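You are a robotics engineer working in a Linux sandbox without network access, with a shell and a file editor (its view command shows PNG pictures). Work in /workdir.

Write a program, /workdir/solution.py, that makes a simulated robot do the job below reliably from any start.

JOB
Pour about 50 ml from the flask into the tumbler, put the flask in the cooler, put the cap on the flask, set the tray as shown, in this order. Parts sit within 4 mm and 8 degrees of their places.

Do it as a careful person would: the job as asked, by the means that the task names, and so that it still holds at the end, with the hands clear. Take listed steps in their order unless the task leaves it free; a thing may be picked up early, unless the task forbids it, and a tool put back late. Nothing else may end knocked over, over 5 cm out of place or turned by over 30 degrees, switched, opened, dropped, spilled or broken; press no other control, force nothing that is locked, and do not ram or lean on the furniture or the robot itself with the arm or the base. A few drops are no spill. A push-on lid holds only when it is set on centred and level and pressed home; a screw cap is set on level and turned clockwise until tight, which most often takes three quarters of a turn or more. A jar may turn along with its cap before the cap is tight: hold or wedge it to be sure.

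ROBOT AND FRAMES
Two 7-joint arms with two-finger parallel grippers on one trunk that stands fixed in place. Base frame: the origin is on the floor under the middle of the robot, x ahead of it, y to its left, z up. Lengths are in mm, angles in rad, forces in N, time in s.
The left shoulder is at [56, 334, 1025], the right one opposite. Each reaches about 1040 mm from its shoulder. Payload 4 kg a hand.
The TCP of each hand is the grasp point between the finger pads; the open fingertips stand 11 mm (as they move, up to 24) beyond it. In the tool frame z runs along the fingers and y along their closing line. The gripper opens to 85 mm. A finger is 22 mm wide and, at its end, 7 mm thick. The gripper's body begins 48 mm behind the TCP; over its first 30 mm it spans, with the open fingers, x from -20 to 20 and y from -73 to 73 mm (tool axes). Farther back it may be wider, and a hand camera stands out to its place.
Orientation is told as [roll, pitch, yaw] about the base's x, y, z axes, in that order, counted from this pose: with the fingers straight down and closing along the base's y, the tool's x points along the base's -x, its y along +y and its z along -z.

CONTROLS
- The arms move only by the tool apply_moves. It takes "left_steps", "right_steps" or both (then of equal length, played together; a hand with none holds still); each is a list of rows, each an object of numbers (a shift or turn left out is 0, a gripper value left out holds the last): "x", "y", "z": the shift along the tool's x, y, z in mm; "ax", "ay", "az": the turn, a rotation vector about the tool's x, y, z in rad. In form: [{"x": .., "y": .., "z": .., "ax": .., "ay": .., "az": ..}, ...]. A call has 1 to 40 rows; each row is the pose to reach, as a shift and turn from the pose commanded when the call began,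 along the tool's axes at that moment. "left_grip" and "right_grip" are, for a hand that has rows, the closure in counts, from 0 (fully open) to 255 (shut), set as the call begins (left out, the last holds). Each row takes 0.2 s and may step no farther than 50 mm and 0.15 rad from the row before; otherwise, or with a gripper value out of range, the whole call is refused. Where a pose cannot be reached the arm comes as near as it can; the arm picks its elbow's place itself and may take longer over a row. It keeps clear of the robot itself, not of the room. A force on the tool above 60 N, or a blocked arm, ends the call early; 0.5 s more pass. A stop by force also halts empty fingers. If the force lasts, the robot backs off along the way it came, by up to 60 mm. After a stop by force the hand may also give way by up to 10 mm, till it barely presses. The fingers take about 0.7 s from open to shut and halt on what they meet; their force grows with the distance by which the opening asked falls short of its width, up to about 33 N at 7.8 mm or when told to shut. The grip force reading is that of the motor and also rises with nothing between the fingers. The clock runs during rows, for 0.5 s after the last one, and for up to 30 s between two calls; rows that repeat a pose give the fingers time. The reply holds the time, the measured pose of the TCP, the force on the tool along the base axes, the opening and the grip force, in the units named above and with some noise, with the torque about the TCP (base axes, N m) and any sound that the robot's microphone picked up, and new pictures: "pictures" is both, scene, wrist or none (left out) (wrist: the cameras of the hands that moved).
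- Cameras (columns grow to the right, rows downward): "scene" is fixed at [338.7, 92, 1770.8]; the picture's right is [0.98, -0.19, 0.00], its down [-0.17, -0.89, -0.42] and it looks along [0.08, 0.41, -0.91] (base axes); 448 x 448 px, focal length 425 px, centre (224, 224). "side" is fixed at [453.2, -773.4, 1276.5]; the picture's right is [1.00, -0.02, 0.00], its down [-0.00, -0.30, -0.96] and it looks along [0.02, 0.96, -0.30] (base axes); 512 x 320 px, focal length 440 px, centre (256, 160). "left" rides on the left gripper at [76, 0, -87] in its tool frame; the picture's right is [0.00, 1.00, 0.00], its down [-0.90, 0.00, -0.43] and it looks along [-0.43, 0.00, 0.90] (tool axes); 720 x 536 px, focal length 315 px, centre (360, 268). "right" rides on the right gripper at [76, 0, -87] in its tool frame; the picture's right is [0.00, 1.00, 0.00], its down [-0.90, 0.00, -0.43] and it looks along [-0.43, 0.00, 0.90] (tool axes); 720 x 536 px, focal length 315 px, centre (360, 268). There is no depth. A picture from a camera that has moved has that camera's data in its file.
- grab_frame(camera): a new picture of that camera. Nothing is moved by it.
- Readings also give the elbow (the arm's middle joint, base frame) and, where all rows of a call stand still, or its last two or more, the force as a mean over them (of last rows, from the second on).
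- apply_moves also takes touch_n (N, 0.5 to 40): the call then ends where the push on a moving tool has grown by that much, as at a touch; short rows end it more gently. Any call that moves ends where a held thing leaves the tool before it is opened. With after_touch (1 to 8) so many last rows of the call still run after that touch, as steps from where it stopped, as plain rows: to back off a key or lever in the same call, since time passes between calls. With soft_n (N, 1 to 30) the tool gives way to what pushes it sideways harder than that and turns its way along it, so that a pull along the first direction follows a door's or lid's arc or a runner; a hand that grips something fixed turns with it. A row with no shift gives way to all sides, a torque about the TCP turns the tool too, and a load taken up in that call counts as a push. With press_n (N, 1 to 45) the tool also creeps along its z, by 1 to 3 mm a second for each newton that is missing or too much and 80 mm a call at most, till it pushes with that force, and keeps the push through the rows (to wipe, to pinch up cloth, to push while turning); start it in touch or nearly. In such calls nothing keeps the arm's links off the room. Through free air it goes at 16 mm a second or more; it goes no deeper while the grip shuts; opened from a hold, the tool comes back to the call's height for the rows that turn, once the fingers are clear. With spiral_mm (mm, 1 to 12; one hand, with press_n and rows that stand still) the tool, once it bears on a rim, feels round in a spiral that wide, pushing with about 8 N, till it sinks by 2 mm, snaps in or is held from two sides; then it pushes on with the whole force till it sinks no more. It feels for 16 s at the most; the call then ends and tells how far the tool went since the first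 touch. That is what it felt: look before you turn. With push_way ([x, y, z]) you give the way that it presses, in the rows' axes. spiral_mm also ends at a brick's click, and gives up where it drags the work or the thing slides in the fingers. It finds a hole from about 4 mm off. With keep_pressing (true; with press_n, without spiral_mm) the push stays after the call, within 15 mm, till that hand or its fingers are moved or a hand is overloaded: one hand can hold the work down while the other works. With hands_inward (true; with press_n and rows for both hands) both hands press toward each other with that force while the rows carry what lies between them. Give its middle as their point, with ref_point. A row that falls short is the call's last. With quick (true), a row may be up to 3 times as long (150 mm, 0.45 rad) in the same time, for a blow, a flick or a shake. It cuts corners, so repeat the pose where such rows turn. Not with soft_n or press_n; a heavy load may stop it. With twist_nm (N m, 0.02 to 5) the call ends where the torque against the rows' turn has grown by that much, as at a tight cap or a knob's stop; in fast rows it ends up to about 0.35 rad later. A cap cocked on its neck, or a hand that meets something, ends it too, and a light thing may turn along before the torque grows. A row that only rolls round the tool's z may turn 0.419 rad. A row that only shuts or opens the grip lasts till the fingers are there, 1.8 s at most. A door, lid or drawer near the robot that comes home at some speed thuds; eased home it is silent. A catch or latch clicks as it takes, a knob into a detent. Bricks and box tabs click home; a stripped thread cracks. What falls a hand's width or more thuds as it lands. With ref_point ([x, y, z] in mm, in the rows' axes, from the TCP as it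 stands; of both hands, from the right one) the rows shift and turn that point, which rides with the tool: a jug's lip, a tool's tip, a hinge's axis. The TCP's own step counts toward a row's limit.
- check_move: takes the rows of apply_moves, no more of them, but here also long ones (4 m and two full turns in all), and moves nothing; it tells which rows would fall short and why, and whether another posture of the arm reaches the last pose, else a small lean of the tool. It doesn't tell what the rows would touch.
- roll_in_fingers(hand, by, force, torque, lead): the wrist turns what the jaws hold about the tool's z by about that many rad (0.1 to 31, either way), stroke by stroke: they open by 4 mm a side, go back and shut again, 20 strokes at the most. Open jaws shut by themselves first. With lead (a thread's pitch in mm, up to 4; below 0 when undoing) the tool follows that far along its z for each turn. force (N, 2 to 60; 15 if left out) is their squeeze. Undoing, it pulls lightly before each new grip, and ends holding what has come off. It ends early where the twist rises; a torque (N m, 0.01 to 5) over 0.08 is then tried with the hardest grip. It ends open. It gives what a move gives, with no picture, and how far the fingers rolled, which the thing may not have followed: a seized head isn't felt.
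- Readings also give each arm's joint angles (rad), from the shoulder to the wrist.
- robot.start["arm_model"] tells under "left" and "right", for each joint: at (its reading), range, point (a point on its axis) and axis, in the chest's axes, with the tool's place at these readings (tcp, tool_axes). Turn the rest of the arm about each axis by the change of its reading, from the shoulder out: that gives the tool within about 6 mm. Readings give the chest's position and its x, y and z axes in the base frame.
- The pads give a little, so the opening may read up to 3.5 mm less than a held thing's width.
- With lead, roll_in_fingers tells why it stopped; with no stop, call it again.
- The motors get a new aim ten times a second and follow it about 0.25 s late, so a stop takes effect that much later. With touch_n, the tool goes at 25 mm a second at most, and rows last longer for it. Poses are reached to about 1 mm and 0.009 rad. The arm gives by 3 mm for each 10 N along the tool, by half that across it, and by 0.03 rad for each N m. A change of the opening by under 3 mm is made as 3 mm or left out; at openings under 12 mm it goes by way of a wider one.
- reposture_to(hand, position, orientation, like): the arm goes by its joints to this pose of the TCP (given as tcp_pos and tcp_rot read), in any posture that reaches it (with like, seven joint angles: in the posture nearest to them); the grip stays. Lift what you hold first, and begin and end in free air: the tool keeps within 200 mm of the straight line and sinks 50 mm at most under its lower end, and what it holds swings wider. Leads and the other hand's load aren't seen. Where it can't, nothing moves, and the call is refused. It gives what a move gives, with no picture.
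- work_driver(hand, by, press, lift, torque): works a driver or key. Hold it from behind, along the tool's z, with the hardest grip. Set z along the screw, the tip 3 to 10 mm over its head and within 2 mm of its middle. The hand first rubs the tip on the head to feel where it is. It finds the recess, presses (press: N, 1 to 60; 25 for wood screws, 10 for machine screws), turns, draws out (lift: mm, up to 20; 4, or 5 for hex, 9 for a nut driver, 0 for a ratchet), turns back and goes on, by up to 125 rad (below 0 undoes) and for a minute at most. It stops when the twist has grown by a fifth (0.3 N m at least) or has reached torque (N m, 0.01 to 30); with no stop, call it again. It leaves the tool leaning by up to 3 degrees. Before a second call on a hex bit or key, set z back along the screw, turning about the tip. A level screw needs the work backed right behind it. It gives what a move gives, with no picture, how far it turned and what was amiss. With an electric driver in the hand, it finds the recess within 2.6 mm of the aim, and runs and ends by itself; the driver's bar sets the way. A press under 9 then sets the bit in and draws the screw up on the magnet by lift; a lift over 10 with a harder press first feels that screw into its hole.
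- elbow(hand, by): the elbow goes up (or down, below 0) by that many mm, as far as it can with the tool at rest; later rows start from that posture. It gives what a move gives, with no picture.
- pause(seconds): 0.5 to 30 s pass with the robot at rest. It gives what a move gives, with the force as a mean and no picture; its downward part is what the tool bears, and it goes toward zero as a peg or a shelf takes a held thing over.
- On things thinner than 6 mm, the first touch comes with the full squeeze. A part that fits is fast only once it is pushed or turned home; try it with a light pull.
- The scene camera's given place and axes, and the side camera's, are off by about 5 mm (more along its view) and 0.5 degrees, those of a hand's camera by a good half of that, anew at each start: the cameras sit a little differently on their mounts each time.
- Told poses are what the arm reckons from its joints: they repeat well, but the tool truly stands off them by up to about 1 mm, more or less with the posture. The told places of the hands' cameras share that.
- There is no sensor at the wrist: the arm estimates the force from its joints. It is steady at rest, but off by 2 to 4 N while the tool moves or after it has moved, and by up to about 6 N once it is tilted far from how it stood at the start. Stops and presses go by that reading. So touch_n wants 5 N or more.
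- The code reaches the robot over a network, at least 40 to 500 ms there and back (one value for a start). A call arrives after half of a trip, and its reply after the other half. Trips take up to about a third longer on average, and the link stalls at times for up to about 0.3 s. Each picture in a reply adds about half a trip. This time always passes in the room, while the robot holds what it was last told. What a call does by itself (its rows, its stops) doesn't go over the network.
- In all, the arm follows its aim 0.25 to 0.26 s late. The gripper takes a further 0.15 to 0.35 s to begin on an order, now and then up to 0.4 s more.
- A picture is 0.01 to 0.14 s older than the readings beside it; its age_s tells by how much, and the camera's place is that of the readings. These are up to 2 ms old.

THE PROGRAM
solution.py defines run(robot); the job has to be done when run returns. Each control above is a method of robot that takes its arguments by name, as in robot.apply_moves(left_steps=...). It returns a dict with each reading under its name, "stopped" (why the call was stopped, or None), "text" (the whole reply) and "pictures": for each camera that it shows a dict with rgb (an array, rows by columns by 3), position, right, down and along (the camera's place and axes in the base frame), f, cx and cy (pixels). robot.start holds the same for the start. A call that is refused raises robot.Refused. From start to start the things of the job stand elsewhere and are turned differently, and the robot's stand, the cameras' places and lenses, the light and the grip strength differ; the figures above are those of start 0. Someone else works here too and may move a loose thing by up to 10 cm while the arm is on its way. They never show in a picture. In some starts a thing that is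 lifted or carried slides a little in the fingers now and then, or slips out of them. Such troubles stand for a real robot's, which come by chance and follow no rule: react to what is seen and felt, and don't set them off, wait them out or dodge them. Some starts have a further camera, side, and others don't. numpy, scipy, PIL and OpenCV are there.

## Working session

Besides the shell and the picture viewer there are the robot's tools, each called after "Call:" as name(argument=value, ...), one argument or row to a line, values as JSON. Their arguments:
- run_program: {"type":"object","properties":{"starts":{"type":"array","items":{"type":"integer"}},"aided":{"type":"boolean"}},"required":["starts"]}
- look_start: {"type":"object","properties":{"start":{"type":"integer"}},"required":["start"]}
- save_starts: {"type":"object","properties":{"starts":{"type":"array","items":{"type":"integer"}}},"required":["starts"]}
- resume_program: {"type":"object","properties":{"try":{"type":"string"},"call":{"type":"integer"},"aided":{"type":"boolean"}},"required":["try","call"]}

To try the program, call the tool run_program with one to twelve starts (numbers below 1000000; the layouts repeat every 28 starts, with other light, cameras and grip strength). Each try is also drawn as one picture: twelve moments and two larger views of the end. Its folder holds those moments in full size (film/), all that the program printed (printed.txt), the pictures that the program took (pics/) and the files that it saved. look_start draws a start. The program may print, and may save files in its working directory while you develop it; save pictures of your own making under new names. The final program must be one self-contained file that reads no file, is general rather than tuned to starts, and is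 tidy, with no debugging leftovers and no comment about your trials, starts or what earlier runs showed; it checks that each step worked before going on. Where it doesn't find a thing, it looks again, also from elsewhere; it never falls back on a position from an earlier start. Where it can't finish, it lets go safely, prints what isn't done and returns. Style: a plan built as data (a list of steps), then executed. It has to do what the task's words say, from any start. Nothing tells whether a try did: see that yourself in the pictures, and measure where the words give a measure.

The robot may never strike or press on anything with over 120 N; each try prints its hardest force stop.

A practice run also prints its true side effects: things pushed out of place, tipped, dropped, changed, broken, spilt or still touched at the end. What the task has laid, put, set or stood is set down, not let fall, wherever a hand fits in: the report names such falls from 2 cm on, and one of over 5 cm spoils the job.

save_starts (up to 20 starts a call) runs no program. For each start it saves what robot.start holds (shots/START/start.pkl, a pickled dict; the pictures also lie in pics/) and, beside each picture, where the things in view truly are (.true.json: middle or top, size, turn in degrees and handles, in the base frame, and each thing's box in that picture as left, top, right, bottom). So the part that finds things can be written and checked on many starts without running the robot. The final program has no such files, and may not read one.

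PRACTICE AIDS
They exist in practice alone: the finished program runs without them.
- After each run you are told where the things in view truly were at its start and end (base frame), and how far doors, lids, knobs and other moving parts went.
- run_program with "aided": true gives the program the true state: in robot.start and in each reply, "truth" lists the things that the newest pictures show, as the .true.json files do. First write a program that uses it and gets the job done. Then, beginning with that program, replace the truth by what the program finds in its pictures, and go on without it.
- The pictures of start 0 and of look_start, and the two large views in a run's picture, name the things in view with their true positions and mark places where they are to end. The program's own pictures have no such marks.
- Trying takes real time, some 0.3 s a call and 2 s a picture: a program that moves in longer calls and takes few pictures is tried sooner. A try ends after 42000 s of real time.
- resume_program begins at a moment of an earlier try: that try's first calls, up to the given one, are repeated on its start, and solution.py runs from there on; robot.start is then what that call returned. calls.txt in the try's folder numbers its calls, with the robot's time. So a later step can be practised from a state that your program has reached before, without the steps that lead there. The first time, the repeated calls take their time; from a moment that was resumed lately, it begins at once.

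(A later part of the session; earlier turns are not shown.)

Call:
run_program(
  starts=[0,1,3,5],
  aided=true,
)

```text
start 0: the program ran to its end; ended at 38 s after 12 calls; force stops 0; side effects: none; picture: runs/007_start0/film.png
truly, at the start (base frame, mm): flask middle [547.0, 230.0, 809.0], turned 73.0 degrees; tumbler middle [662.0, 232.0, 774.0], turned -140.0 degrees; cooler top [548.0, 475.0, 748.0], turned 133.0 degrees; bamboo drinks tray middle [483.0, 486.0, 760.0], turned -47.0 degrees; wooden saucer middle [249.0, 579.0, 748.0], turned 128.0 degrees; wooden saucer middle [309.0, 650.0, 748.0], turned 89.0 degrees; blue tea cup middle [444.0, 840.0, 774.0], turned 106.0 degrees; drink stirrer middle [214.0, 678.0, 799.0], turned -45.0 degrees; drink stirrer middle [248.0, 711.0, 799.0], turned -45.0 degrees; smoked plum pot middle [615.0, 304.0, 758.0], turned 141.0 degrees; toothpick pot middle [739.0, 219.0, 769.0], turned 117.0 degrees; wooden pot lid middle [814.0, 419.0, 755.0], turned -99.0 degrees; carrying handle middle [203.0, 723.0, 833.0], turned -45.0 degrees; drilled block middle [216.0, 710.0, 756.0], turned 45.0 degrees; cap middle [477.0, 299.0, 748.0], turned -175.0 degrees; folded blue t-shirt middle [-71.0, 757.0, 770.0], turned -44.0 degrees
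truly, at the end (base frame, mm): flask middle [547.0, 230.0, 809.0], turned 73.0 degrees; tumbler middle [662.0, 232.0, 774.0], turned -140.0 degrees; cooler top [548.0, 475.0, 748.0], turned 133.0 degrees; bamboo drinks tray middle [483.0, 486.0, 760.0], turned -47.0 degrees; wooden saucer middle [249.0, 579.0, 748.0], turned 128.0 degrees; wooden saucer middle [309.0, 650.0, 748.0], turned 89.0 degrees; blue tea cup middle [444.0, 840.0, 774.0], turned 106.0 degrees; drink stirrer middle [214.0, 678.0, 799.0], turned -45.0 degrees; drink stirrer middle [248.0, 711.0, 799.0], turned -45.0 degrees; smoked plum pot middle [615.0, 304.0, 758.0], turned 141.0 degrees; toothpick pot middle [739.0, 219.0, 769.0], turned 117.0 degrees; wooden pot lid middle [814.0, 419.0, 755.0], turned -99.0 degrees; carrying handle middle [203.0, 723.0, 833.0], turned -45.0 degrees; leaflet middle [628.0, 635.0, 873.0], turned -45.0 degrees; cap middle [477.0, 299.0, 748.0], turned -175.0 degrees; drilled block middle [216.0, 710.0, 756.0], turned 45.0 degrees
left side1_0 2.6 None [ 0.9  1.1  1.5  0.9 -0.7  1.5 -1. ] [288.1, 33.2, 1217.0] 1.56 0.28
left side-1_0 2.9 None [ 0.9 -0.1  2.6  2.1 -0.5  0.9  1.5] [53.0, 365.0, 1444.0] -1.18 0.06

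start 1: the program ran to its end; ended at 40 s after 12 calls; force stops 0; side effects: none; picture: runs/007_start1/film.png
truly, at the start (base frame, mm): flask middle [387.0, -817.0, 809.0], turned 178.0 degrees; tumbler middle [247.0, -573.0, 774.0], turned -6.0 degrees; cooler top [447.0, -539.0, 748.0], turned 43.0 degrees; bamboo drinks tray middle [458.0, -474.0, 760.0], turned -137.0 degrees; wooden saucer middle [731.0, -149.0, 748.0], turned 45.0 degrees; wooden saucer middle [649.0, -374.0, 748.0], turned 130.0 degrees; blue tea cup middle [827.0, -399.0, 774.0], turned -101.0 degrees; drink stirrer middle [640.0, -223.0, 799.0], turned -133.0 degrees; drink stirrer middle [675.0, -255.0, 799.0], turned -133.0 degrees; smoked plum pot middle [346.0, -649.0, 758.0], turned -71.0 degrees; toothpick pot middle [237.0, -737.0, 769.0], turned 54.0 degrees; wooden pot lid middle [293.0, -841.0, 755.0], turned 55.0 degrees; carrying handle middle [684.0, -210.0, 833.0], turned -133.0 degrees; leaflet middle [629.0, -624.0, 873.0], turned -137.0 degrees
truly, at the end (base frame, mm): flask middle [387.0, -817.0, 809.0], turned 178.0 degrees; tumbler middle [247.0, -573.0, 774.0], turned -6.0 degrees; cooler top [447.0, -539.0, 748.0], turned 43.0 degrees; bamboo drinks tray middle [458.0, -474.0, 760.0], turned -137.0 degrees; wooden saucer middle [731.0, -149.0, 748.0], turned 45.0 degrees; wooden saucer middle [649.0, -374.0, 748.0], turned 130.0 degrees; blue tea cup middle [827.0, -399.0, 774.0], turned -101.0 degrees; drink stirrer middle [640.0, -223.0, 799.0], turned -133.0 degrees; drink stirrer middle [675.0, -255.0, 799.0], turned -133.0 degrees; smoked plum pot middle [346.0, -649.0, 758.0], turned -71.0 degrees; toothpick pot middle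 [237.0, -737.0, 769.0], turned 54.0 degrees; wooden pot lid middle [293.0, -841.0, 755.0], turned 55.0 degrees; carrying handle middle [684.0, -210.0, 833.0], turned -133.0 degrees; leaflet middle [629.0, -624.0, 873.0], turned -137.0 degrees
right side-1_0 2.9 None [ 0.9  1.   1.1  0.9 -0.4  1.5 -1.2] [288.0, -64.9, 1258.9] -1.64 0.35

start 3: the program ran to its end; ended at 53 s after 17 calls; force stops 0; side effects: none; picture: runs/007_start3/film.png
truly, at the start (base frame, mm): flask middle [617.0, -476.0, 809.0], turned -7.0 degrees; tumbler middle [582.0, -298.0, 774.0], turned -170.0 degrees; cooler top [694.0, -131.0, 748.0], turned 99.0 degrees; bamboo drinks tray middle [647.0, -86.0, 760.0], turned -81.0 degrees; wooden saucer middle [588.0, 129.0, 748.0], turned -98.0 degrees; wooden saucer middle [674.0, 129.0, 748.0], turned 91.0 degrees; blue tea cup middle [876.0, 193.0, 774.0], turned 66.0 degrees; drink stirrer middle [642.0, 208.0, 799.0], turned -88.0 degrees; drink stirrer middle [690.0, 210.0, 799.0], turned -88.0 degrees; smoked plum pot middle [642.0, -385.0, 758.0], turned 129.0 degrees; toothpick pot middle [699.0, -286.0, 769.0], turned 66.0 degrees; wooden pot lid middle [821.0, -423.0, 755.0], turned 101.0 degrees; carrying handle middle [665.0, 249.0, 833.0], turned -88.0 degrees; drilled block middle [665.0, 231.0, 756.0], turned 2.0 degrees
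truly, at the end (base frame, mm): flask middle [617.0, -476.0, 809.0], turned -7.0 degrees; tumbler middle [582.0, -298.0, 774.0], turned -170.0 degrees; cooler top [694.0, -131.0, 748.0], turned 99.0 degrees; bamboo drinks tray middle [647.0, -86.0, 760.0], turned -81.0 degrees; wooden saucer middle [588.0, 129.0, 748.0], turned -98.0 degrees; wooden saucer middle [674.0, 129.0, 748.0], turned 91.0 degrees; blue tea cup middle [876.0, 193.0, 774.0], turned 66.0 degrees; drink stirrer middle [642.0, 208.0, 799.0], turned -88.0 degrees; drink stirrer middle [690.0, 210.0, 799.0], turned -88.0 degrees; smoked plum pot middle [642.0, -385.0, 758.0], turned 129.0 degrees; toothpick pot middle [699.0, -286.0, 769.0], turned 66.0 degrees; wooden pot lid middle [821.0, -423.0, 755.0], turned 101.0 degrees; carrying handle middle [665.0, 249.0, 833.0], turned -88.0 degrees; folded blue t-shirt middle [485.0, 486.0, 770.0], turned -89.0 degrees; scrubbing brush middle [465.0, -620.0, 779.0], turned -90.0 degrees; folded white t-shirt middle [491.0, 492.0, 750.0], turned -91.0 degrees
left park 2.2 None [-0.5  0.1  0.   1.5  0.   1.5  0. ] [113.0, 362.0, 1441.0] 0.0 0
right tray2 45.9 None [ 3.1 -1.   1.6  1.6  1.4  1.6 -1.8] [400.9, -346.0, 1271.1] -1.49 0.17
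right side1_0 2.5 None [ 2.  -1.3  1.1  1.6  1.3  1.6 -0.1] [254.0, -684.1, 1144.9] 0.9 0

start 5: the program ran to its end; ended at 56 s after 17 calls; force stops 0; side effects: none; picture: runs/007_start5/film.png
truly, at the start (base frame, mm): flask middle [456.0, -455.0, 809.0], turned 178.0 degrees; tumbler middle [506.0, -358.0, 774.0], turned 174.0 degrees; cooler top [610.0, -147.0, 748.0], turned 90.0 degrees; bamboo drinks tray middle [570.0, -95.0, 760.0], turned -90.0 degrees; wooden saucer middle [415.0, 32.0, 748.0], turned -75.0 degrees; wooden saucer middle [534.0, 112.0, 748.0], turned 112.0 degrees; blue tea cup middle [623.0, 111.0, 774.0], turned 163.0 degrees; drink stirrer middle [558.0, 234.0, 799.0], turned -85.0 degrees; drink stirrer middle [606.0, 238.0, 799.0], turned -85.0 degrees; smoked plum pot middle [591.0, -366.0, 758.0], turned 175.0 degrees; toothpick pot middle [445.0, -62.0, 769.0], turned -11.0 degrees; wooden pot lid middle [595.0, -469.0, 755.0], turned 29.0 degrees; carrying handle middle [579.0, 276.0, 833.0], turned -85.0 degrees; drilled block middle [580.0, 258.0, 756.0], turned 5.0 degrees; cap middle [432.0, -238.0, 748.0], turned 160.0 degrees
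truly, at the end (base frame, mm): flask middle [456.0, -455.0, 809.0], turned 178.0 degrees; tumbler middle [506.0, -358.0, 774.0], turned 174.0 degrees; cooler top [610.0, -147.0, 748.0], turned 90.0 degrees; bamboo drinks tray middle [570.0, -95.0, 760.0], turned -90.0 degrees; wooden saucer middle [415.0, 32.0, 748.0], turned -75.0 degrees; wooden saucer middle [534.0, 112.0, 748.0], turned 112.0 degrees; blue tea cup middle [623.0, 111.0, 774.0], turned 163.0 degrees; drink stirrer middle [558.0, 234.0, 799.0], turned -85.0 degrees; drink stirrer middle [606.0, 238.0, 799.0], turned -85.0 degrees; smoked plum pot middle [591.0, -366.0, 758.0], turned 175.0 degrees; toothpick pot middle [445.0, -62.0, 769.0], turned -11.0 degrees; wooden pot lid middle [595.0, -469.0, 755.0], turned 29.0 degrees; carrying handle middle [579.0, 276.0, 833.0], turned -85.0 degrees; folded blue t-shirt middle [385.0, 486.0, 770.0], turned -89.0 degrees; handle divider middle [510.0, -595.0, 809.0], turned -90.0 degrees; scrubbing brush middle [365.0, -620.0, 779.0], turned -90.0 degrees
left tray0 2.7 None [ 1.   0.8  0.1  1.   0.3  1.4 -1.5] [224.9, 81.0, 1321.1] 1.49 0.17
right tray2 39.2 None [ 3.1 -0.9  1.6  1.8  1.3  1.6 -2. ] [380.0, -344.1, 1298.1] -1.54 0.22
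right side1_0 0.8 None [ 1.9 -1.4  0.9  2.   1.3  1.7 -0.5] [181.1, -722.2, 1117.9] 0.87 0
right park 3.3 None [ 1.7 -0.7  1.3  1.5  0.7  1.8 -0.8] [113.9, -602.9, 1341.0] -0.0 0
```

```bash
cd /workdir; ls runs
```

```text
003_start6
004_start6
005_start6
006_start6
007_start0
007_start1
007_start3
007_start5
```

```bash
cd /workdir && ls && cat src/a_geom.py src/b_shapes.py
```

```text
ba.py
ba2.py
ba3.py
col1.py
dev.py
ex1.py
ex2.py
ex3.py
lib0.py
meas.py
mont.py
pics
runs
shots
solution.py
src
start0
t_survey.py
tmp
truth.py
vw.py
import functools
import itertools

import cv2
import numpy as np
from scipy.spatial.transform import Rotation

# ---------------------------------------------------------------- geometry

TABLE = 740.0
UP = np.array([0.0, 0.0, 1.0])


def unit(v):
    return v / (np.linalg.norm(v, axis=-1, keepdims=True) + 1e-12)


def wrap(angle):
    return (angle + np.pi) % (2 * np.pi) - np.pi


def frame(pos=(0, 0, 0), rot=(0, 0, 0)):
    """A 4 x 4 pose from a position and a rotation vector or matrix."""
    pose = np.eye(4)
    rot = np.asarray(rot, float)
    pose[:3, :3] = rot if rot.ndim == 2 else cv2.Rodrigues(rot)[0]
    pose[:3, 3] = pos
    return pose


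def upright(x, y, z, yaw=0.0):
    return frame((x, y, z), (0, 0, yaw))


def inverse(pose):
    return frame(-pose[:3, :3].T @ pose[:3, 3], pose[:3, :3].T)


def apply(pose, points):
    return np.asarray(points, float) @ pose[:3, :3].T + pose[:3, 3]


def unapply(pose, points):
    return (np.asarray(points, float) - pose[:3, 3]) @ pose[:3, :3]


def shifted(pose, by):
    return frame(by) @ pose


def raised(pose, height):
    return shifted(pose, UP * height)


def turned(pose, rotvec, pivot):
    return frame(pivot, rotvec) @ frame(-np.asarray(pivot)) @ pose


def rotvec_of(matrix):
    return Rotation.from_matrix(matrix[:3, :3]).as_rotvec()


def yaw_of(pose):
    return np.arctan2(pose[1, 0], pose[0, 0])


def tilt_of(pose):
    return np.arccos(np.clip(pose[2, 2], -1, 1))


def gap(a, b):
    return np.linalg.norm(a[:3, 3] - b[:3, 3])


class Prism:
    """A rounded rectangle (half sides `half`, corner radius `r`) drawn out from z0 to z1.

    With no sides it is a cylinder or cone, with no radius a box, with a `wall` hollow.
    `edges` names the lines that show in a picture: t top, i inner top, f inner foot,
    b bottom, s sides. In capitals they show only where a dark wall meets a bright level face.
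    """

    def __init__(self, z0, z1, r=0.0, r_top=None, half=(0, 0), wall=None, at=(0, 0), rot=(0, 0, 0),
                 lift=0.0, edges="tbs", clear=False):
        self.z0, self.z1, self.r = z0, z1, r
        self.slope = 0.0 if r_top is None else (r_top - r) / (z1 - z0)
        self.half = np.array(half, float)
        self.wall, self.edges, self.clear = wall, edges, clear
        self.pose = frame((*at, lift), rot)
        self.middle = apply(self.pose, (0, 0, (z0 + z1) / 2))
        self.reach = np.hypot(np.hypot(*half) + max(r, r_top or 0), (z1 - z0) / 2)
        self.core, self.normal = self._contour()

    def _contour(self):
        core, normal = [], []
        signs = np.array([(1, 1), (-1, 1), (-1, -1), (1, -1), (1, 1)])
        for k in range(4):
            a, b = signs[k] * self.half, signs[k + 1] * self.half
            count = int(np.ceil(self.r ** 0.5 * 2.5))
            for t in (np.arange(count) + 0.5) / max(count, 1):
                core.append(a)
                normal.append((k + t) * np.pi / 2)
            count = int(np.linalg.norm(b - a) ** 0.7 * 0.9)
            for t in (np.arange(count) + 0.5) / max(count, 1):
                core.append(a + t * (b - a))
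                normal.append((k + 1) * np.pi / 2)
        normal = np.array(normal)
        return np.c_[core, np.zeros(len(core))], np.c_[np.cos(normal), np.sin(normal), 0 * normal]

    def radius(self, z):
        return self.r + self.slope * (z - self.z0)

    def ring(self, z, inset=0.0):
        return self.core + self.normal * (self.radius(z) - inset) + UP * z

    def _outside(self, p):
        qx, qy = np.abs(p[..., 0]) - self.half[0], np.abs(p[..., 1]) - self.half[1]
        flat = np.hypot(np.maximum(qx, 0), np.maximum(qy, 0)) + np.minimum(np.maximum(qx, qy), 0)
        return flat - self.radius(np.clip(p[..., 2], self.z0, self.z1))

    def distance(self, points):
        """Signed distance of points (in the owner's frame) from the solid."""
        p = unapply(self.pose, points)
        side = self._outside(p)
        if self.wall:
            side = np.maximum(side, -side - self.wall)
        end = np.maximum(self.z0 - p[..., 2], p[..., 2] - self.z1)
        return np.hypot(np.maximum(side, 0), np.maximum(end, 0)) + np.minimum(np.maximum(side, end), 0)

    def hides(self, points, eye, margin):
        """Which points the solid, grown by margin, hides from the eye."""
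        p = unapply(self.pose, points)
        d = unapply(self.pose, eye) - p
        dz = np.where(np.abs(d[:, 2]) < 1e-6, 1e-6, d[:, 2])
        ta, tb = (self.z0 - margin - p[:, 2]) / dz, (self.z1 + margin - p[:, 2]) / dz
        t0, t1 = np.maximum(np.minimum(ta, tb), 0), np.minimum(np.maximum(ta, tb), 1)
        flat = np.hypot(d[:, 0], d[:, 1]) + 1e-9
        nearest = -(p[:, 0] * d[:, 0] + p[:, 1] * d[:, 1]) / flat ** 2
        span = (np.hypot(*self.half) + margin + 1) / flat
        lo, hi = np.clip(nearest - span, t0, t1), np.clip(nearest + span, t0, t1)
        t = np.c_[t0, t1, lo[:, None] + (hi - lo)[:, None] * np.linspace(0, 1, 9 if self.half.any() else 3)]
        side = self._outside(p[:, None] + t[..., None] * d[:, None])
        hit = (t1 > t0) & (side.min(1) < margin)
        return hit & (side.max(1) > -self.wall - margin) if self.wall else hit

    def lines(self, eye):
        """Rows of (point, tangent, way to the brighter side or 0) on the lines seen from the eye."""
        eye = unapply(self.pose, eye)
        along = np.cross(UP, self.normal)
        out = []
        for code in self.edges.replace("s", ""):
            inner, top = code in "iIfF", code in "tTiI"
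            p = self.ring(self.z1 if top else self.z0, self.wall if inner else 0)
            outward = -self.normal if inner else self.normal
            facing = ((outward - UP * self.slope) * unit(eye - p)).sum(1)
            if code.isupper():
                keep, bright = facing > 0.12, -outward if top else outward
            else:
                open_end = eye[2] > self.z1 if top else eye[2] < self.z0
                keep, bright = (facing > 0) | open_end | self.clear, 0 * p
            out.append(np.c_[p, along, bright][keep])
        if "s" in self.edges:
            count = max(2, int((self.z1 - self.z0) ** 0.7))
            z = self.z0 + (np.arange(count) + 0.5) / count * (self.z1 - self.z0)
            for corner in {(sx * self.half[0], sy * self.half[1]) for sx in (1, -1) for sy in (1, -1)}:
                d = eye[:2] - corner
                cosine = self.radius(eye[2]) / np.linalg.norm(d)
                for sign in (1, -1) if abs(cosine) < 0.98 else ():
                    angle = np.arctan2(d[1], d[0]) + sign * np.arccos(cosine)
                    n = np.array([np.cos(angle), np.sin(angle), 0])
                    if (n[:2] * corner >= 0).all():
                        p = np.array([*corner, 0]) + n * self.radius(z)[:, None] + UP * z[:, None]
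                        out.append(np.c_[p, 0 * p + unit(UP + n * self.slope), 0 * p])
        rows = np.vstack(out + [np.zeros((0, 9))])
        rot = self.pose[:3, :3].T
        return np.c_[apply(self.pose, rows[:, :3]), rows[:, 3:6] @ rot, rows[:, 6:] @ rot]

    def skin(self, spacing):
        """Points spread over the outer wall."""
        ring = np.arange(0, len(self.core), max(1, int(spacing / 3)))
        heights = np.linspace(self.z0, self.z1, int((self.z1 - self.z0) / spacing) + 2)
        return apply(self.pose, np.vstack([self.ring(z)[ring] for z in heights]))


class Body:
    """A rigid thing made of prisms, and where it is."""

    def __init__(self, kind, parts, pose):
        self.kind, self.parts, self.pose = kind, parts, pose

    @property
    def pos(self):
        return self.pose[:3, 3]

    def at(self, pose):
        return Body(self.kind, self.parts, pose)

    def distance(self, points, within=30.0):
        """Distance of each point from the body, capped at `within`."""
        p = unapply(self.pose, points)
        out = np.full(p.shape[:-1], within)
        for part in self.parts:
            near = ((p - part.middle) ** 2).sum(-1) < (part.reach + within) ** 2
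            if near.any():
                out[near] = np.minimum(out[near], part.distance(p[near]))
        return out

    def hides(self, points, eye, margin):
        p, eye = unapply(self.pose, points), unapply(self.pose, eye)
        ray = unit(p - eye)
        hidden = np.zeros(len(p), bool)
        for part in self.parts:
            to = part.middle - eye
            near = (to @ to - (ray @ to) ** 2 < (part.reach + 3) ** 2) & ~hidden
            if not part.clear and near.any():
                hidden[near] = part.hides(p[near], eye, margin)
        return hidden

    def lines(self, eye, others=()):
        """The body's lines in the base frame, without what it or the others hide."""
        local_eye = unapply(self.pose, eye)
        rows = np.vstack([part.lines(local_eye) for part in self.parts])
        rot = self.pose[:3, :3].T
        rows = np.c_[apply(self.pose, rows[:, :3]), rows[:, 3:6] @ rot, rows[:, 6:] @ rot]
        rows = rows[~self.hides(rows[:, :3], eye, -0.25)]
        for other in others:
            rows = rows[~other.hides(rows[:, :3], eye, 1.5)]
        return rows

    def skin(self, spacing=9.0):
        return np.vstack([part.skin(spacing) for part in self.parts])


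# ---------------------------------------------------------------- the things and the hand

FLOOR = 8.0
SEATS = {"near saucer": (-98.0, -41.0), "far saucer": (-98.0, 41.0), "pot": (100.0, -40.0),
         "picks": (115.0, 48.0), "cooler": (52.0, 40.0), "near tube": (-37.0, -24.0),
         "far tube": (-37.0, 24.0), "handle": (0.0, 0.0)}
LEG = 68.0


def tray_parts():
    parts = [Prism(0, FLOOR, half=(145, 90), edges=""),
             Prism(FLOOR, 17, half=(145, 90), wall=5, edges="tIF"),
             Prism(FLOOR, 40, half=(31, 31), wall=3, at=SEATS["cooler"], edges="t"),
             Prism(FLOOR, 20, 17.7, wall=3.4, at=SEATS["picks"], edges="TIFB")]
    parts += [Prism(FLOOR, 13, 34.4, wall=4.5, at=SEATS[seat], edges="TIFB")
              for seat in ("near saucer", "far saucer", "pot")]
    parts += [Prism(FLOOR, 36, 8.85, wall=4.95, at=SEATS[seat], edges="tisb") for seat in ("near tube", "far tube")]
    parts += [Prism(FLOOR, 26, 9.95, wall=4.5, at=(0, y), edges="ti") for y in (-LEG, LEG)]
    return parts


def rod(a, b, r=0.0, **shape):
    """A prism from a to b, which differ in y and z only."""
    a, b = np.array(a, float), np.array(b, float)
    return Prism(0, np.linalg.norm(b - a), r, at=a[:2], lift=a[2],
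                 rot=(np.arctan2(a[1] - b[1], b[2] - a[2]), 0, 0), **shape)


def handle_parts():
    parts = [rod((0, -42, 165), (0, 42, 165), 10.3)]
    for side in (1, -1):
        bend = [(0, side * (44 + 24 * np.cos(a)), 141 + 24 * np.sin(a)) for a in np.linspace(0, np.pi / 2, 5)]
        parts.append(Prism(0, 141, 4.7, at=(0, side * LEG), edges="sb"))
        parts += [rod(a, b, 4.7, edges="s") for a, b in zip(bend, bend[1:])]
    return parts


SHAPES = {
    "tray": tray_parts(),
    "leaflet": [rod((0, 0.5, 0.5), (0, 134, 264.5), half=(210, 0.5)),
                rod((0, 190, 0), (0, 137, 260), half=(210, 2), edges="")],
    "flask": [Prism(0, 92, 9, half=(16, 16), edges=""), Prism(92, 116, 27, 14, edges=""),
              Prism(116, 138, 14, edges="")],
    "saucer": [Prism(0, 12, 28.7, edges="bs"), Prism(12, 15.6, 28.7, wall=3.3, edges="tI")],
    "cup": [Prism(0, 67.6, 22.6, 27, edges="tbs")],
    "tumbler": [Prism(0, 57, 22.6, 26.2, edges="", clear=True), Prism(57, 65.6, 26.5, wall=0.3, edges="tb", clear=True),
                Prism(65.6, 68, 26.7, edges="", clear=True)],
    "pot": [Prism(0, 36, 28.5, wall=3.1, edges="tisb")],
    "lid": [Prism(0, 6.5, 25, edges=""), Prism(6.5, 11.4, 28.6), Prism(11.4, 19, 5.8, edges="s"),
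            Prism(19, 30, 8.6, edges="ts")],
    "picks": [Prism(0, 39.3, 13.5, edges="tsb"), Prism(39.3, 58, 8, edges="")],
    "cap": [Prism(0, 16.5, 18.4)],
    "stirrer": [Prism(0, 88, 3.25, edges="sb"), Prism(88, 106.4, 6.1)],
    "handle": handle_parts(),
    "block": [Prism(0, 32, half=(38, 85))],
}


def make(kind, pose):
    return Body(kind, SHAPES[kind], pose)


def fingertip(opening):
    """How far the fingertips stand beyond the TCP."""
    return 11 + 57 * (np.sqrt(1 - (opening / 114 - 0.1045) ** 2) - 0.767)


@functools.cache
def hand_parts(opening):
    """The gripper as its own camera sees it, in the tool frame."""
    tip, y = fingertip(opening), opening / 2
    parts = [Prism(-100, -47, half=(9, 22), edges=""), Prism(-100, -68, half=(15, 42), edges="")]
    for side in (1, -1):
        parts += [Prism(tip - 37.5, tip, half=(11, 3.5), at=(0, side * (y + 3.5))),
                  Prism(tip - 38, tip - 6, half=(9, 3.5), at=(0, side * (y + 10.5)), edges=""),
                  Prism(tip - 51, tip - 36, half=(14, 14), at=(0, side * (y + 16)), edges=""),
                  rod((0, side * (y + 24), tip - 44), (0, side * (54 + y * 0.27), -70 - y * 0.45), half=(14, 7), edges=""),
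                  rod((0, side * (y + 7), tip - 40), (0, side * 13, -84), half=(19.5, 7), edges="")]
    return parts


@functools.cache
def hand_skin(opening):
    """Points on the gripper, its camera and the wrist, in the tool frame."""
    gripper = [part.skin(7.0) for part in hand_parts(opening)]
    rear = [Prism(-119, -82, half=(14, 19), at=(-41, 0)), Prism(-113, -81, half=(17, 13), at=(84, 0)),
            Prism(-125, -105, half=(17, 6), at=(52, 0)), Prism(-166, -138, half=(22, 46), at=(58, 0)),
            Prism(-230, -100, 39), Prism(-355, -230, 50)]
    return np.vstack(gripper + [part.skin(14.0) for part in rear])
```

```bash
cd /workdir && cat src/c_fit.py src/e_motion.py t_survey.py
```

```text
# ---------------------------------------------------------------- fitting shapes to pictures

def tool_pose(reading, hand):
    rot = Rotation.from_euler("xyz", reading[hand + "_tcp_rot"]).as_matrix() @ np.diag([-1.0, 1.0, -1.0])
    return frame(reading[hand + "_tcp_pos"], rot)


class View:
    """A picture with its camera; `mount` corrects the told camera pose."""

    def __init__(self, picture, mount, hand=None):
        self.rgb = np.asarray(picture["rgb"])
        self.smooth = cv2.GaussianBlur(np.sqrt(self.rgb.astype(np.float32) / 255), (0, 0), 0.7)
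        axes = np.array([picture[k] for k in ("right", "down", "along")], float).T
        self.told = frame(picture["position"], Rotation.from_matrix(axes).as_matrix())
        self.mount, self.hand = mount, hand
        self.f, self.centre = picture["f"], np.array([picture["cx"], picture["cy"]]) - 0.5

    @property
    def pose(self):
        return self.told @ self.mount

    @property
    def eye(self):
        return self.pose[:3, 3]

    def project(self, points):
        p = unapply(self.pose, points)
        return self.centre + self.f * p[..., :2] / np.maximum(p[..., 2:], 1e-3)

    def shows(self, pixels, border=3):
        return ((pixels > border) & (pixels < np.array(self.rgb.shape[1::-1]) - 1 - border)).all(-1)

    def sample(self, image, pixels):
        pixels = pixels.astype(np.float32)
        return cv2.remap(image, pixels[..., 0], pixels[..., 1], cv2.INTER_LINEAR, borderMode=cv2.BORDER_REPLICATE)


class Trace:
    """A body's lines in one view, with the strength of the picture's edges across them."""

    STEP = 0.5

    def __init__(self, view, body, others, reach, select=None):
        rows = body.lines(view.eye, list(others) + ([view.hand] if view.hand else []))
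        if select:
            rows = rows[select(rows)]
        rows = rows[view.shows(view.project(rows[:, :3]))]
        self.view, self.points = view, rows[:, :3]
        self.pixels = view.project(self.points)
        along = unit(view.project(self.points + rows[:, 3:6] * 0.1) - self.pixels)
        self.normal = along[:, ::-1] * (1, -1)
        self.bright = np.sign(((view.project(self.points + rows[:, 6:] * 0.1) - self.pixels) * self.normal).sum(1))
        camera = view.pose
        p = unapply(camera, self.points)
        slope = np.c_[self.normal, -(self.normal * p[:, :2]).sum(1) / p[:, 2]] * view.f / p[:, 2:]
        self.push = slope @ camera[:3, :3].T
        self.scale = view.f / p[:, 2]
        count = int(np.ceil(reach / self.STEP)) + 2
        self.offsets = np.arange(-count, count + 1) * self.STEP
        self.strength = np.zeros((len(rows), len(self.offsets)))
        if len(rows):
            line = self.pixels[:, None] + self.offsets[:, None] * self.normal[:, None]
            profile = sum(view.sample(view.smooth, line + along[:, None] * k) for k in (-1, 0, 1)) / 3
            change = np.gradient(profile, self.STEP, axis=1)
            light = change.mean(-1)
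            strength = np.sqrt(light ** 2 + 4 * change.var(-1))
            self.strength = np.where(self.bright[:, None] * light < 0, 0, strength)

    def __len__(self):
        return len(self.points)

    def jacobian(self, pivot):
        """Pixels across each line for a shift of the body and for a turn about the pivot."""
        return np.c_[self.push, np.cross(self.points - pivot, self.push)]

    def match(self, spread):
        """Offset and weight of the likeliest edge across each point."""
        s = self.strength
        peak = (s[:, 1:-1] >= s[:, :-2]) & (s[:, 1:-1] > s[:, 2:])
        merit = peak * np.minimum(s[:, 1:-1], 0.04) * np.exp(-0.5 * (self.offsets[1:-1] / spread) ** 2)
        best = merit.argmax(1) + 1
        a, b, c = (s[np.arange(len(s)), best + k] for k in (-1, 0, 1))
        offset = self.offsets[best] + self.STEP * np.clip(0.5 * (a - c) / (a - 2 * b + c - 1e-9), -1, 1)
        return offset, (merit.max(1) > 0) * np.clip((b - 0.004) / 0.012, 0, 1)


def solve_step(jacobian, offset, weight, sigma, so_far, spread):
    """A robust least-squares step, with each value drawn back to 0 as by its sigma."""
    prior = 1 / np.maximum(sigma, 1e-7) ** 2
    step = np.zeros(len(sigma))
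    for _ in range(4):
        w = weight / (1 + ((offset - jacobian @ step) / (0.5 * spread)) ** 2) ** 2
        normal = (jacobian.T * w) @ jacobian + np.diag(prior)
        step = np.linalg.solve(normal, jacobian.T @ (w * offset) - prior * so_far)
    return step, normal


# ---------------------------------------------------------------- moving the arms

NEAREST, FARTHEST = 285.0, 712.0
LEVELS = (0, 60, 100, 130, 160, 200, 240, 290, 340, 400)


class Trouble(Exception):
    """A step cannot go on as it was planned."""


def hand_pose(pos, heading, lean, roll=0.0):
    """Camera side toward `heading`, fingers leaning that way by `lean` and sideways by `roll`."""
    return frame(pos, Rotation.from_euler("ZYX", [heading, -lean, np.pi + roll]).as_matrix())


def heading_of(pose):
    return np.arctan2(pose[0, 1], -pose[1, 1])


def blend(a, b, t, turn=None):
    """The pose part way from a to b, turning about the vertical by `turn` in all."""
    turn = wrap(heading_of(b) - heading_of(a)) if turn is None else turn
    rest = rotvec_of(a.T @ frame(rot=-UP * turn) @ b)
    rot = frame(rot=UP * turn * t) @ frame(rot=a[:3, :3]) @ frame(rot=rest * t)
    return frame(a[:3, 3] + (b[:3, 3] - a[:3, 3]) * t, rot[:3, :3])


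def stride(a, b, step, swing):
    """How many rows it takes from a to b."""
    return max(gap(a, b) / step, np.linalg.norm(rotvec_of(a.T @ b)) / swing)


def paced(poses, step, swing, ease=0):
    """Evenly timed poses along a chain of poses, easing in and out over `ease` rows."""
    lengths = np.r_[0, np.cumsum([stride(a, b, step, swing) + 1e-6 for a, b in zip(poses, poses[1:])])]
    for count in itertools.count(max(1, int(np.ceil(lengths[-1])))):
        speed = np.minimum(1, np.minimum(np.arange(1, count + 1), np.arange(count, 0, -1)) / (ease + 1))
        if speed.sum() >= lengths[-1]:
            break
    out = []
    for s in np.cumsum(speed) / speed.sum() * lengths[-1]:
        i = min(np.searchsorted(lengths, s) - 1, len(poses) - 2)
        out.append(blend(poses[i], poses[i + 1], (s - lengths[i]) / (lengths[i + 1] - lengths[i])))
    return out


def clearance(poses, points, bodies, cap=15.0):
    """The least distance, up to cap, of points carried through the poses from the bodies and the table."""
    cloud = np.vstack([apply(pose, points) for pose in poses])
    least = min(cap, cloud[:, 2].min() - TABLE)
    for body in bodies:
        least = min(least, body.distance(cloud, cap).min())
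    return least


class Arm:
    """One arm: what it can reach, and its moves, grip and camera."""

    def __init__(self, robot, state, name):
        self.robot, self.state, self.name = robot, state, name
        model = robot.start["arm_model"][name]
        self.shoulder = np.add(model["point"][1], robot.start["chest position"])
        self.length = np.linalg.norm(np.subtract(model["tcp"], model["point"][5]))
        self.sense = -np.sign(model["axis"][6][2] * model["tool_axes"][2][2])
        self.mount = np.eye(4)
        self.held = None

    @property
    def pose(self):
        return tool_pose(self.state, self.name)

    @property
    def opening(self):
        return self.state[self.name + "_grip_width"]

    def wrist(self, pose):
        return pose[:3, 3] - self.length * pose[:3, 2] - self.shoulder

    def bearing(self, pose):
        wrist = self.wrist(pose)
        return np.arctan2(wrist[1], wrist[0])

    def twist(self, pose):
        """The heading counted from the arm's own direction: about what the wrist joints have to turn."""
        return wrap(heading_of(pose) - self.bearing(pose))

    def twist_now(self):
        joints = self.state[self.name + "_joint angles"]
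        wound = self.sense * (joints[4] + joints[6])
        return wound + wrap(self.twist(self.pose) - wound)

    def strain(self, pose):
        """0 for a pose well within reach, 1 at the limit."""
        wrist = self.wrist(pose)
        d = np.linalg.norm(wrist)
        if not NEAREST <= d <= FARTHEST:
            return np.inf
        lift = np.arccos((314 ** 2 + d ** 2 - 421 ** 2) / (2 * 314 * d))
        over = unit(UP - wrist * wrist[2] / d ** 2)
        bend = np.arccos(np.clip((wrist / d * np.cos(lift) - over * np.sin(lift)) @ pose[:3, 2], -1, 1))
        return max(0, (d - 650) / (FARTHEST - 650), (350 - d) / (350 - NEAREST), (bend - 1.55) / 0.4,
                   (abs(self.twist(pose)) - 1.3) / 1.1, (abs(self.bearing(pose)) - 1.6) / 0.6)

    def within_reach(self, pose):
        """The pose, moved level toward or away from the shoulder as far as the reach asks."""
        wrist = self.wrist(pose)
        flat = np.linalg.norm(wrist[:2])
        low, high = np.sqrt(np.maximum(np.square([NEAREST + 1, FARTHEST - 1]) - wrist[2] ** 2, 200 ** 2))
        return shifted(pose, [*(wrist[:2] / flat * (np.clip(flat, low, high) - flat)), 0])

    def bulk(self, opening=None, held=None):
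        points = hand_skin(round(self.opening if opening is None else opening))
        return points if held is None else np.vstack([points, apply(held.pose, held.skin())])

    def route(self, start, goal, points, bodies, via, twist=None):
        """The lowest clear chain of poses from start to goal, or None."""
        twist = self.twist(start) if twist is None else twist
        turn = self.bearing(goal) - self.bearing(start) + self.twist(goal) - twist
        need = min(12, clearance([start, goal], points, bodies) - 1)
        for detour, level in itertools.product((False, True), LEVELS):
            a, b = (raised(pose, max(0, TABLE + level - pose[2, 3])) for pose in (start, goal))
            count = int(max(gap(a, b) / 30, abs(turn) / 0.25, stride(a, b, 30, 0.25), 6 * detour)) + 1
            chain = [blend(a, b, t, turn) for t in np.linspace(0, 1, count + 1)]
            if detour:
                pull = np.array([*(via - chain[count // 2][:3, 3])[:2], 0])
                chain = [shifted(pose, pull * np.sin(np.pi * i / count)) for i, pose in enumerate(chain)]
            chain = paced([start] + chain + [goal], 15, 0.1)
            chain = [start] + [self.within_reach(pose) for pose in chain[:-1]] + [goal]
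            if clearance(chain[::4], points, bodies) >= need and clearance(chain, points, bodies) >= need:
                return chain
        return None

    def call(self, control, **arguments):
        try:
            reply = getattr(self.robot, control)(**arguments)
        except self.robot.Refused as refusal:
            raise Trouble(f"{control} was refused: {refusal}") from refusal
        self.state.update({key: value for key, value in reply.items() if key in self.state})
        return reply

    def rows(self, poses):
        back = inverse(self.pose)
        return [dict(zip(("x", "y", "z", "ax", "ay", "az"), map(float, (*step[:3, 3], *rotvec_of(step)))))
                for step in (back @ pose for pose in poses)]

    def can_follow(self, poses):
        reply = self.call("check_move", **{self.name + "_steps": self.rows(poses)})
        return "short" not in reply["text"]

    def play(self, poses, opening=None, **options):
        """One call through the given poses."""
        if opening is not None:
            options[self.name + "_grip"] = int(np.clip(round((85.7 - opening) / 0.337), 0, 255))
        return self.call("apply_moves", **{self.name + "_steps": self.rows(poses)}, **options)

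    def follow(self, chain, step=45.0, swing=0.13, ease=0, **options):
        """Go through a chain of poses; gives the last reply."""
        poses = paced([self.pose] + list(chain), step, swing, ease)
        while True:
            start = self.pose
            count = sum(1 for _ in itertools.takewhile(
                lambda pose: np.linalg.norm(rotvec_of(start.T @ pose)) < 2.9, poses[:40]))
            reply = self.play(poses[:count], **options)
            if reply["stopped"] or count == len(poses) or stride(self.pose, poses[count], 50, 0.15) > 1:
                return reply
            poses = poses[count:]

    def grip(self, opening):
        self.play([self.pose], opening)

    def view(self, reply=None):
        """The hand camera's picture from a reply, or a new one."""
        picture = (reply or {}).get("pictures", {}).get(self.name)
        picture = picture or self.call("grab_frame", camera=self.name)["pictures"][self.name]
        return View(picture, self.mount, Body("hand", hand_parts(round(self.opening, 1)), self.pose))

import pickle
CAMERA=np.array([76,0,-87.])
def run(robot):
    state=dict(robot.start); arms=[Arm(robot,state,h) for h in('left','right')]
    tr=[t for t in robot.start['truth'] if t['name']=='bamboo drinks tray'][0]
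    tray=make('tray',upright(*tr['centre'][:2],740,np.radians(tr['yaw'])))
    bodies=[make('leaflet',tray.pose@upright(0,110,0)),Body('stuff',[Prism(0,185,half=(700,400))],tray.pose)]
    via=apply(tray.pose,(0,-150,0))
    data=[]
    def go(arm,goal,name):
        chain=arm.route(arm.pose,goal,arm.bulk(),bodies,via,arm.twist_now())
        if chain is None: print('no route',name); return
        r=arm.follow(chain,pictures='wrist' if name!='park' else 'none')
        q=state[arm.name+'_joint angles']
        if gap(arm.pose,goal)>2 or r['stopped'] or abs(q[6])>2.9 or abs(q[4])>2.5 or state[arm.name+'_elbow'][2]<1150: print(arm.name,name,round(gap(arm.pose,goal),1),r['stopped'],np.round(q,1),state[arm.name+'_elbow'],round(arm.twist(goal),2),round(arm.strain(goal),2))
        if name!='park': data.append(dict(name=name,side=arm.name,P=r['pictures'][arm.name],truth=r.get('truth'),st={k:v for k,v in state.items() if k.startswith(('left','right'))}))
    def park(arm):
        s=np.sign(arm.shoulder[1]); go(arm,hand_pose(arm.shoulder+(330,s*170,90),s*.48,0.),'park')
    for arm in arms: park(arm)
    data.append(dict(name='scene',P=robot.grab_frame(camera='scene')['pictures']['scene']))
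    work=[a for a in arms if np.linalg.norm((a.shoulder-tray.pos)[:2])<800]
    ahead=yaw_of(tray.pose)+np.pi/2
    def station(arm,spot,heading,lean,height):
        pose=hand_pose((0,0,0),heading,lean); pose[:3,3]=apply(tray.pose,(*spot,height))-pose[:3,:3]@CAMERA
        return arm.within_reach(pose)
    for arm in work:
        d=tray.pos-arm.shoulder; b=np.arctan2(d[1],d[0])
        for k,(turn,lean) in enumerate(((1.2,.3),(0,.6),(-1.2,.3))):
            back=unapply(tray.pose,tray.pos-np.array([np.cos(b+turn),np.sin(b+turn),0])*(30 if turn else 110))[:2]
            go(arm,station(arm,back+(0,-25),b+turn,lean,335),f'tray{k}')
        for side in (1,-1):
            spot=apply(tray.pose,(side*300,0,0))
            if arm is min(work,key=lambda a:np.linalg.norm(a.shoulder-spot)):
                for k,(x,y,turn,lean) in enumerate(((360,-70,.3,.45),(260,60,-.35,.5))):
                    go(arm,station(arm,(side*x,y),ahead+side*turn,lean,370),f'side{side}_{k}')
        park(arm)
    pickle.dump(data,open('data.pkl','wb'))
```

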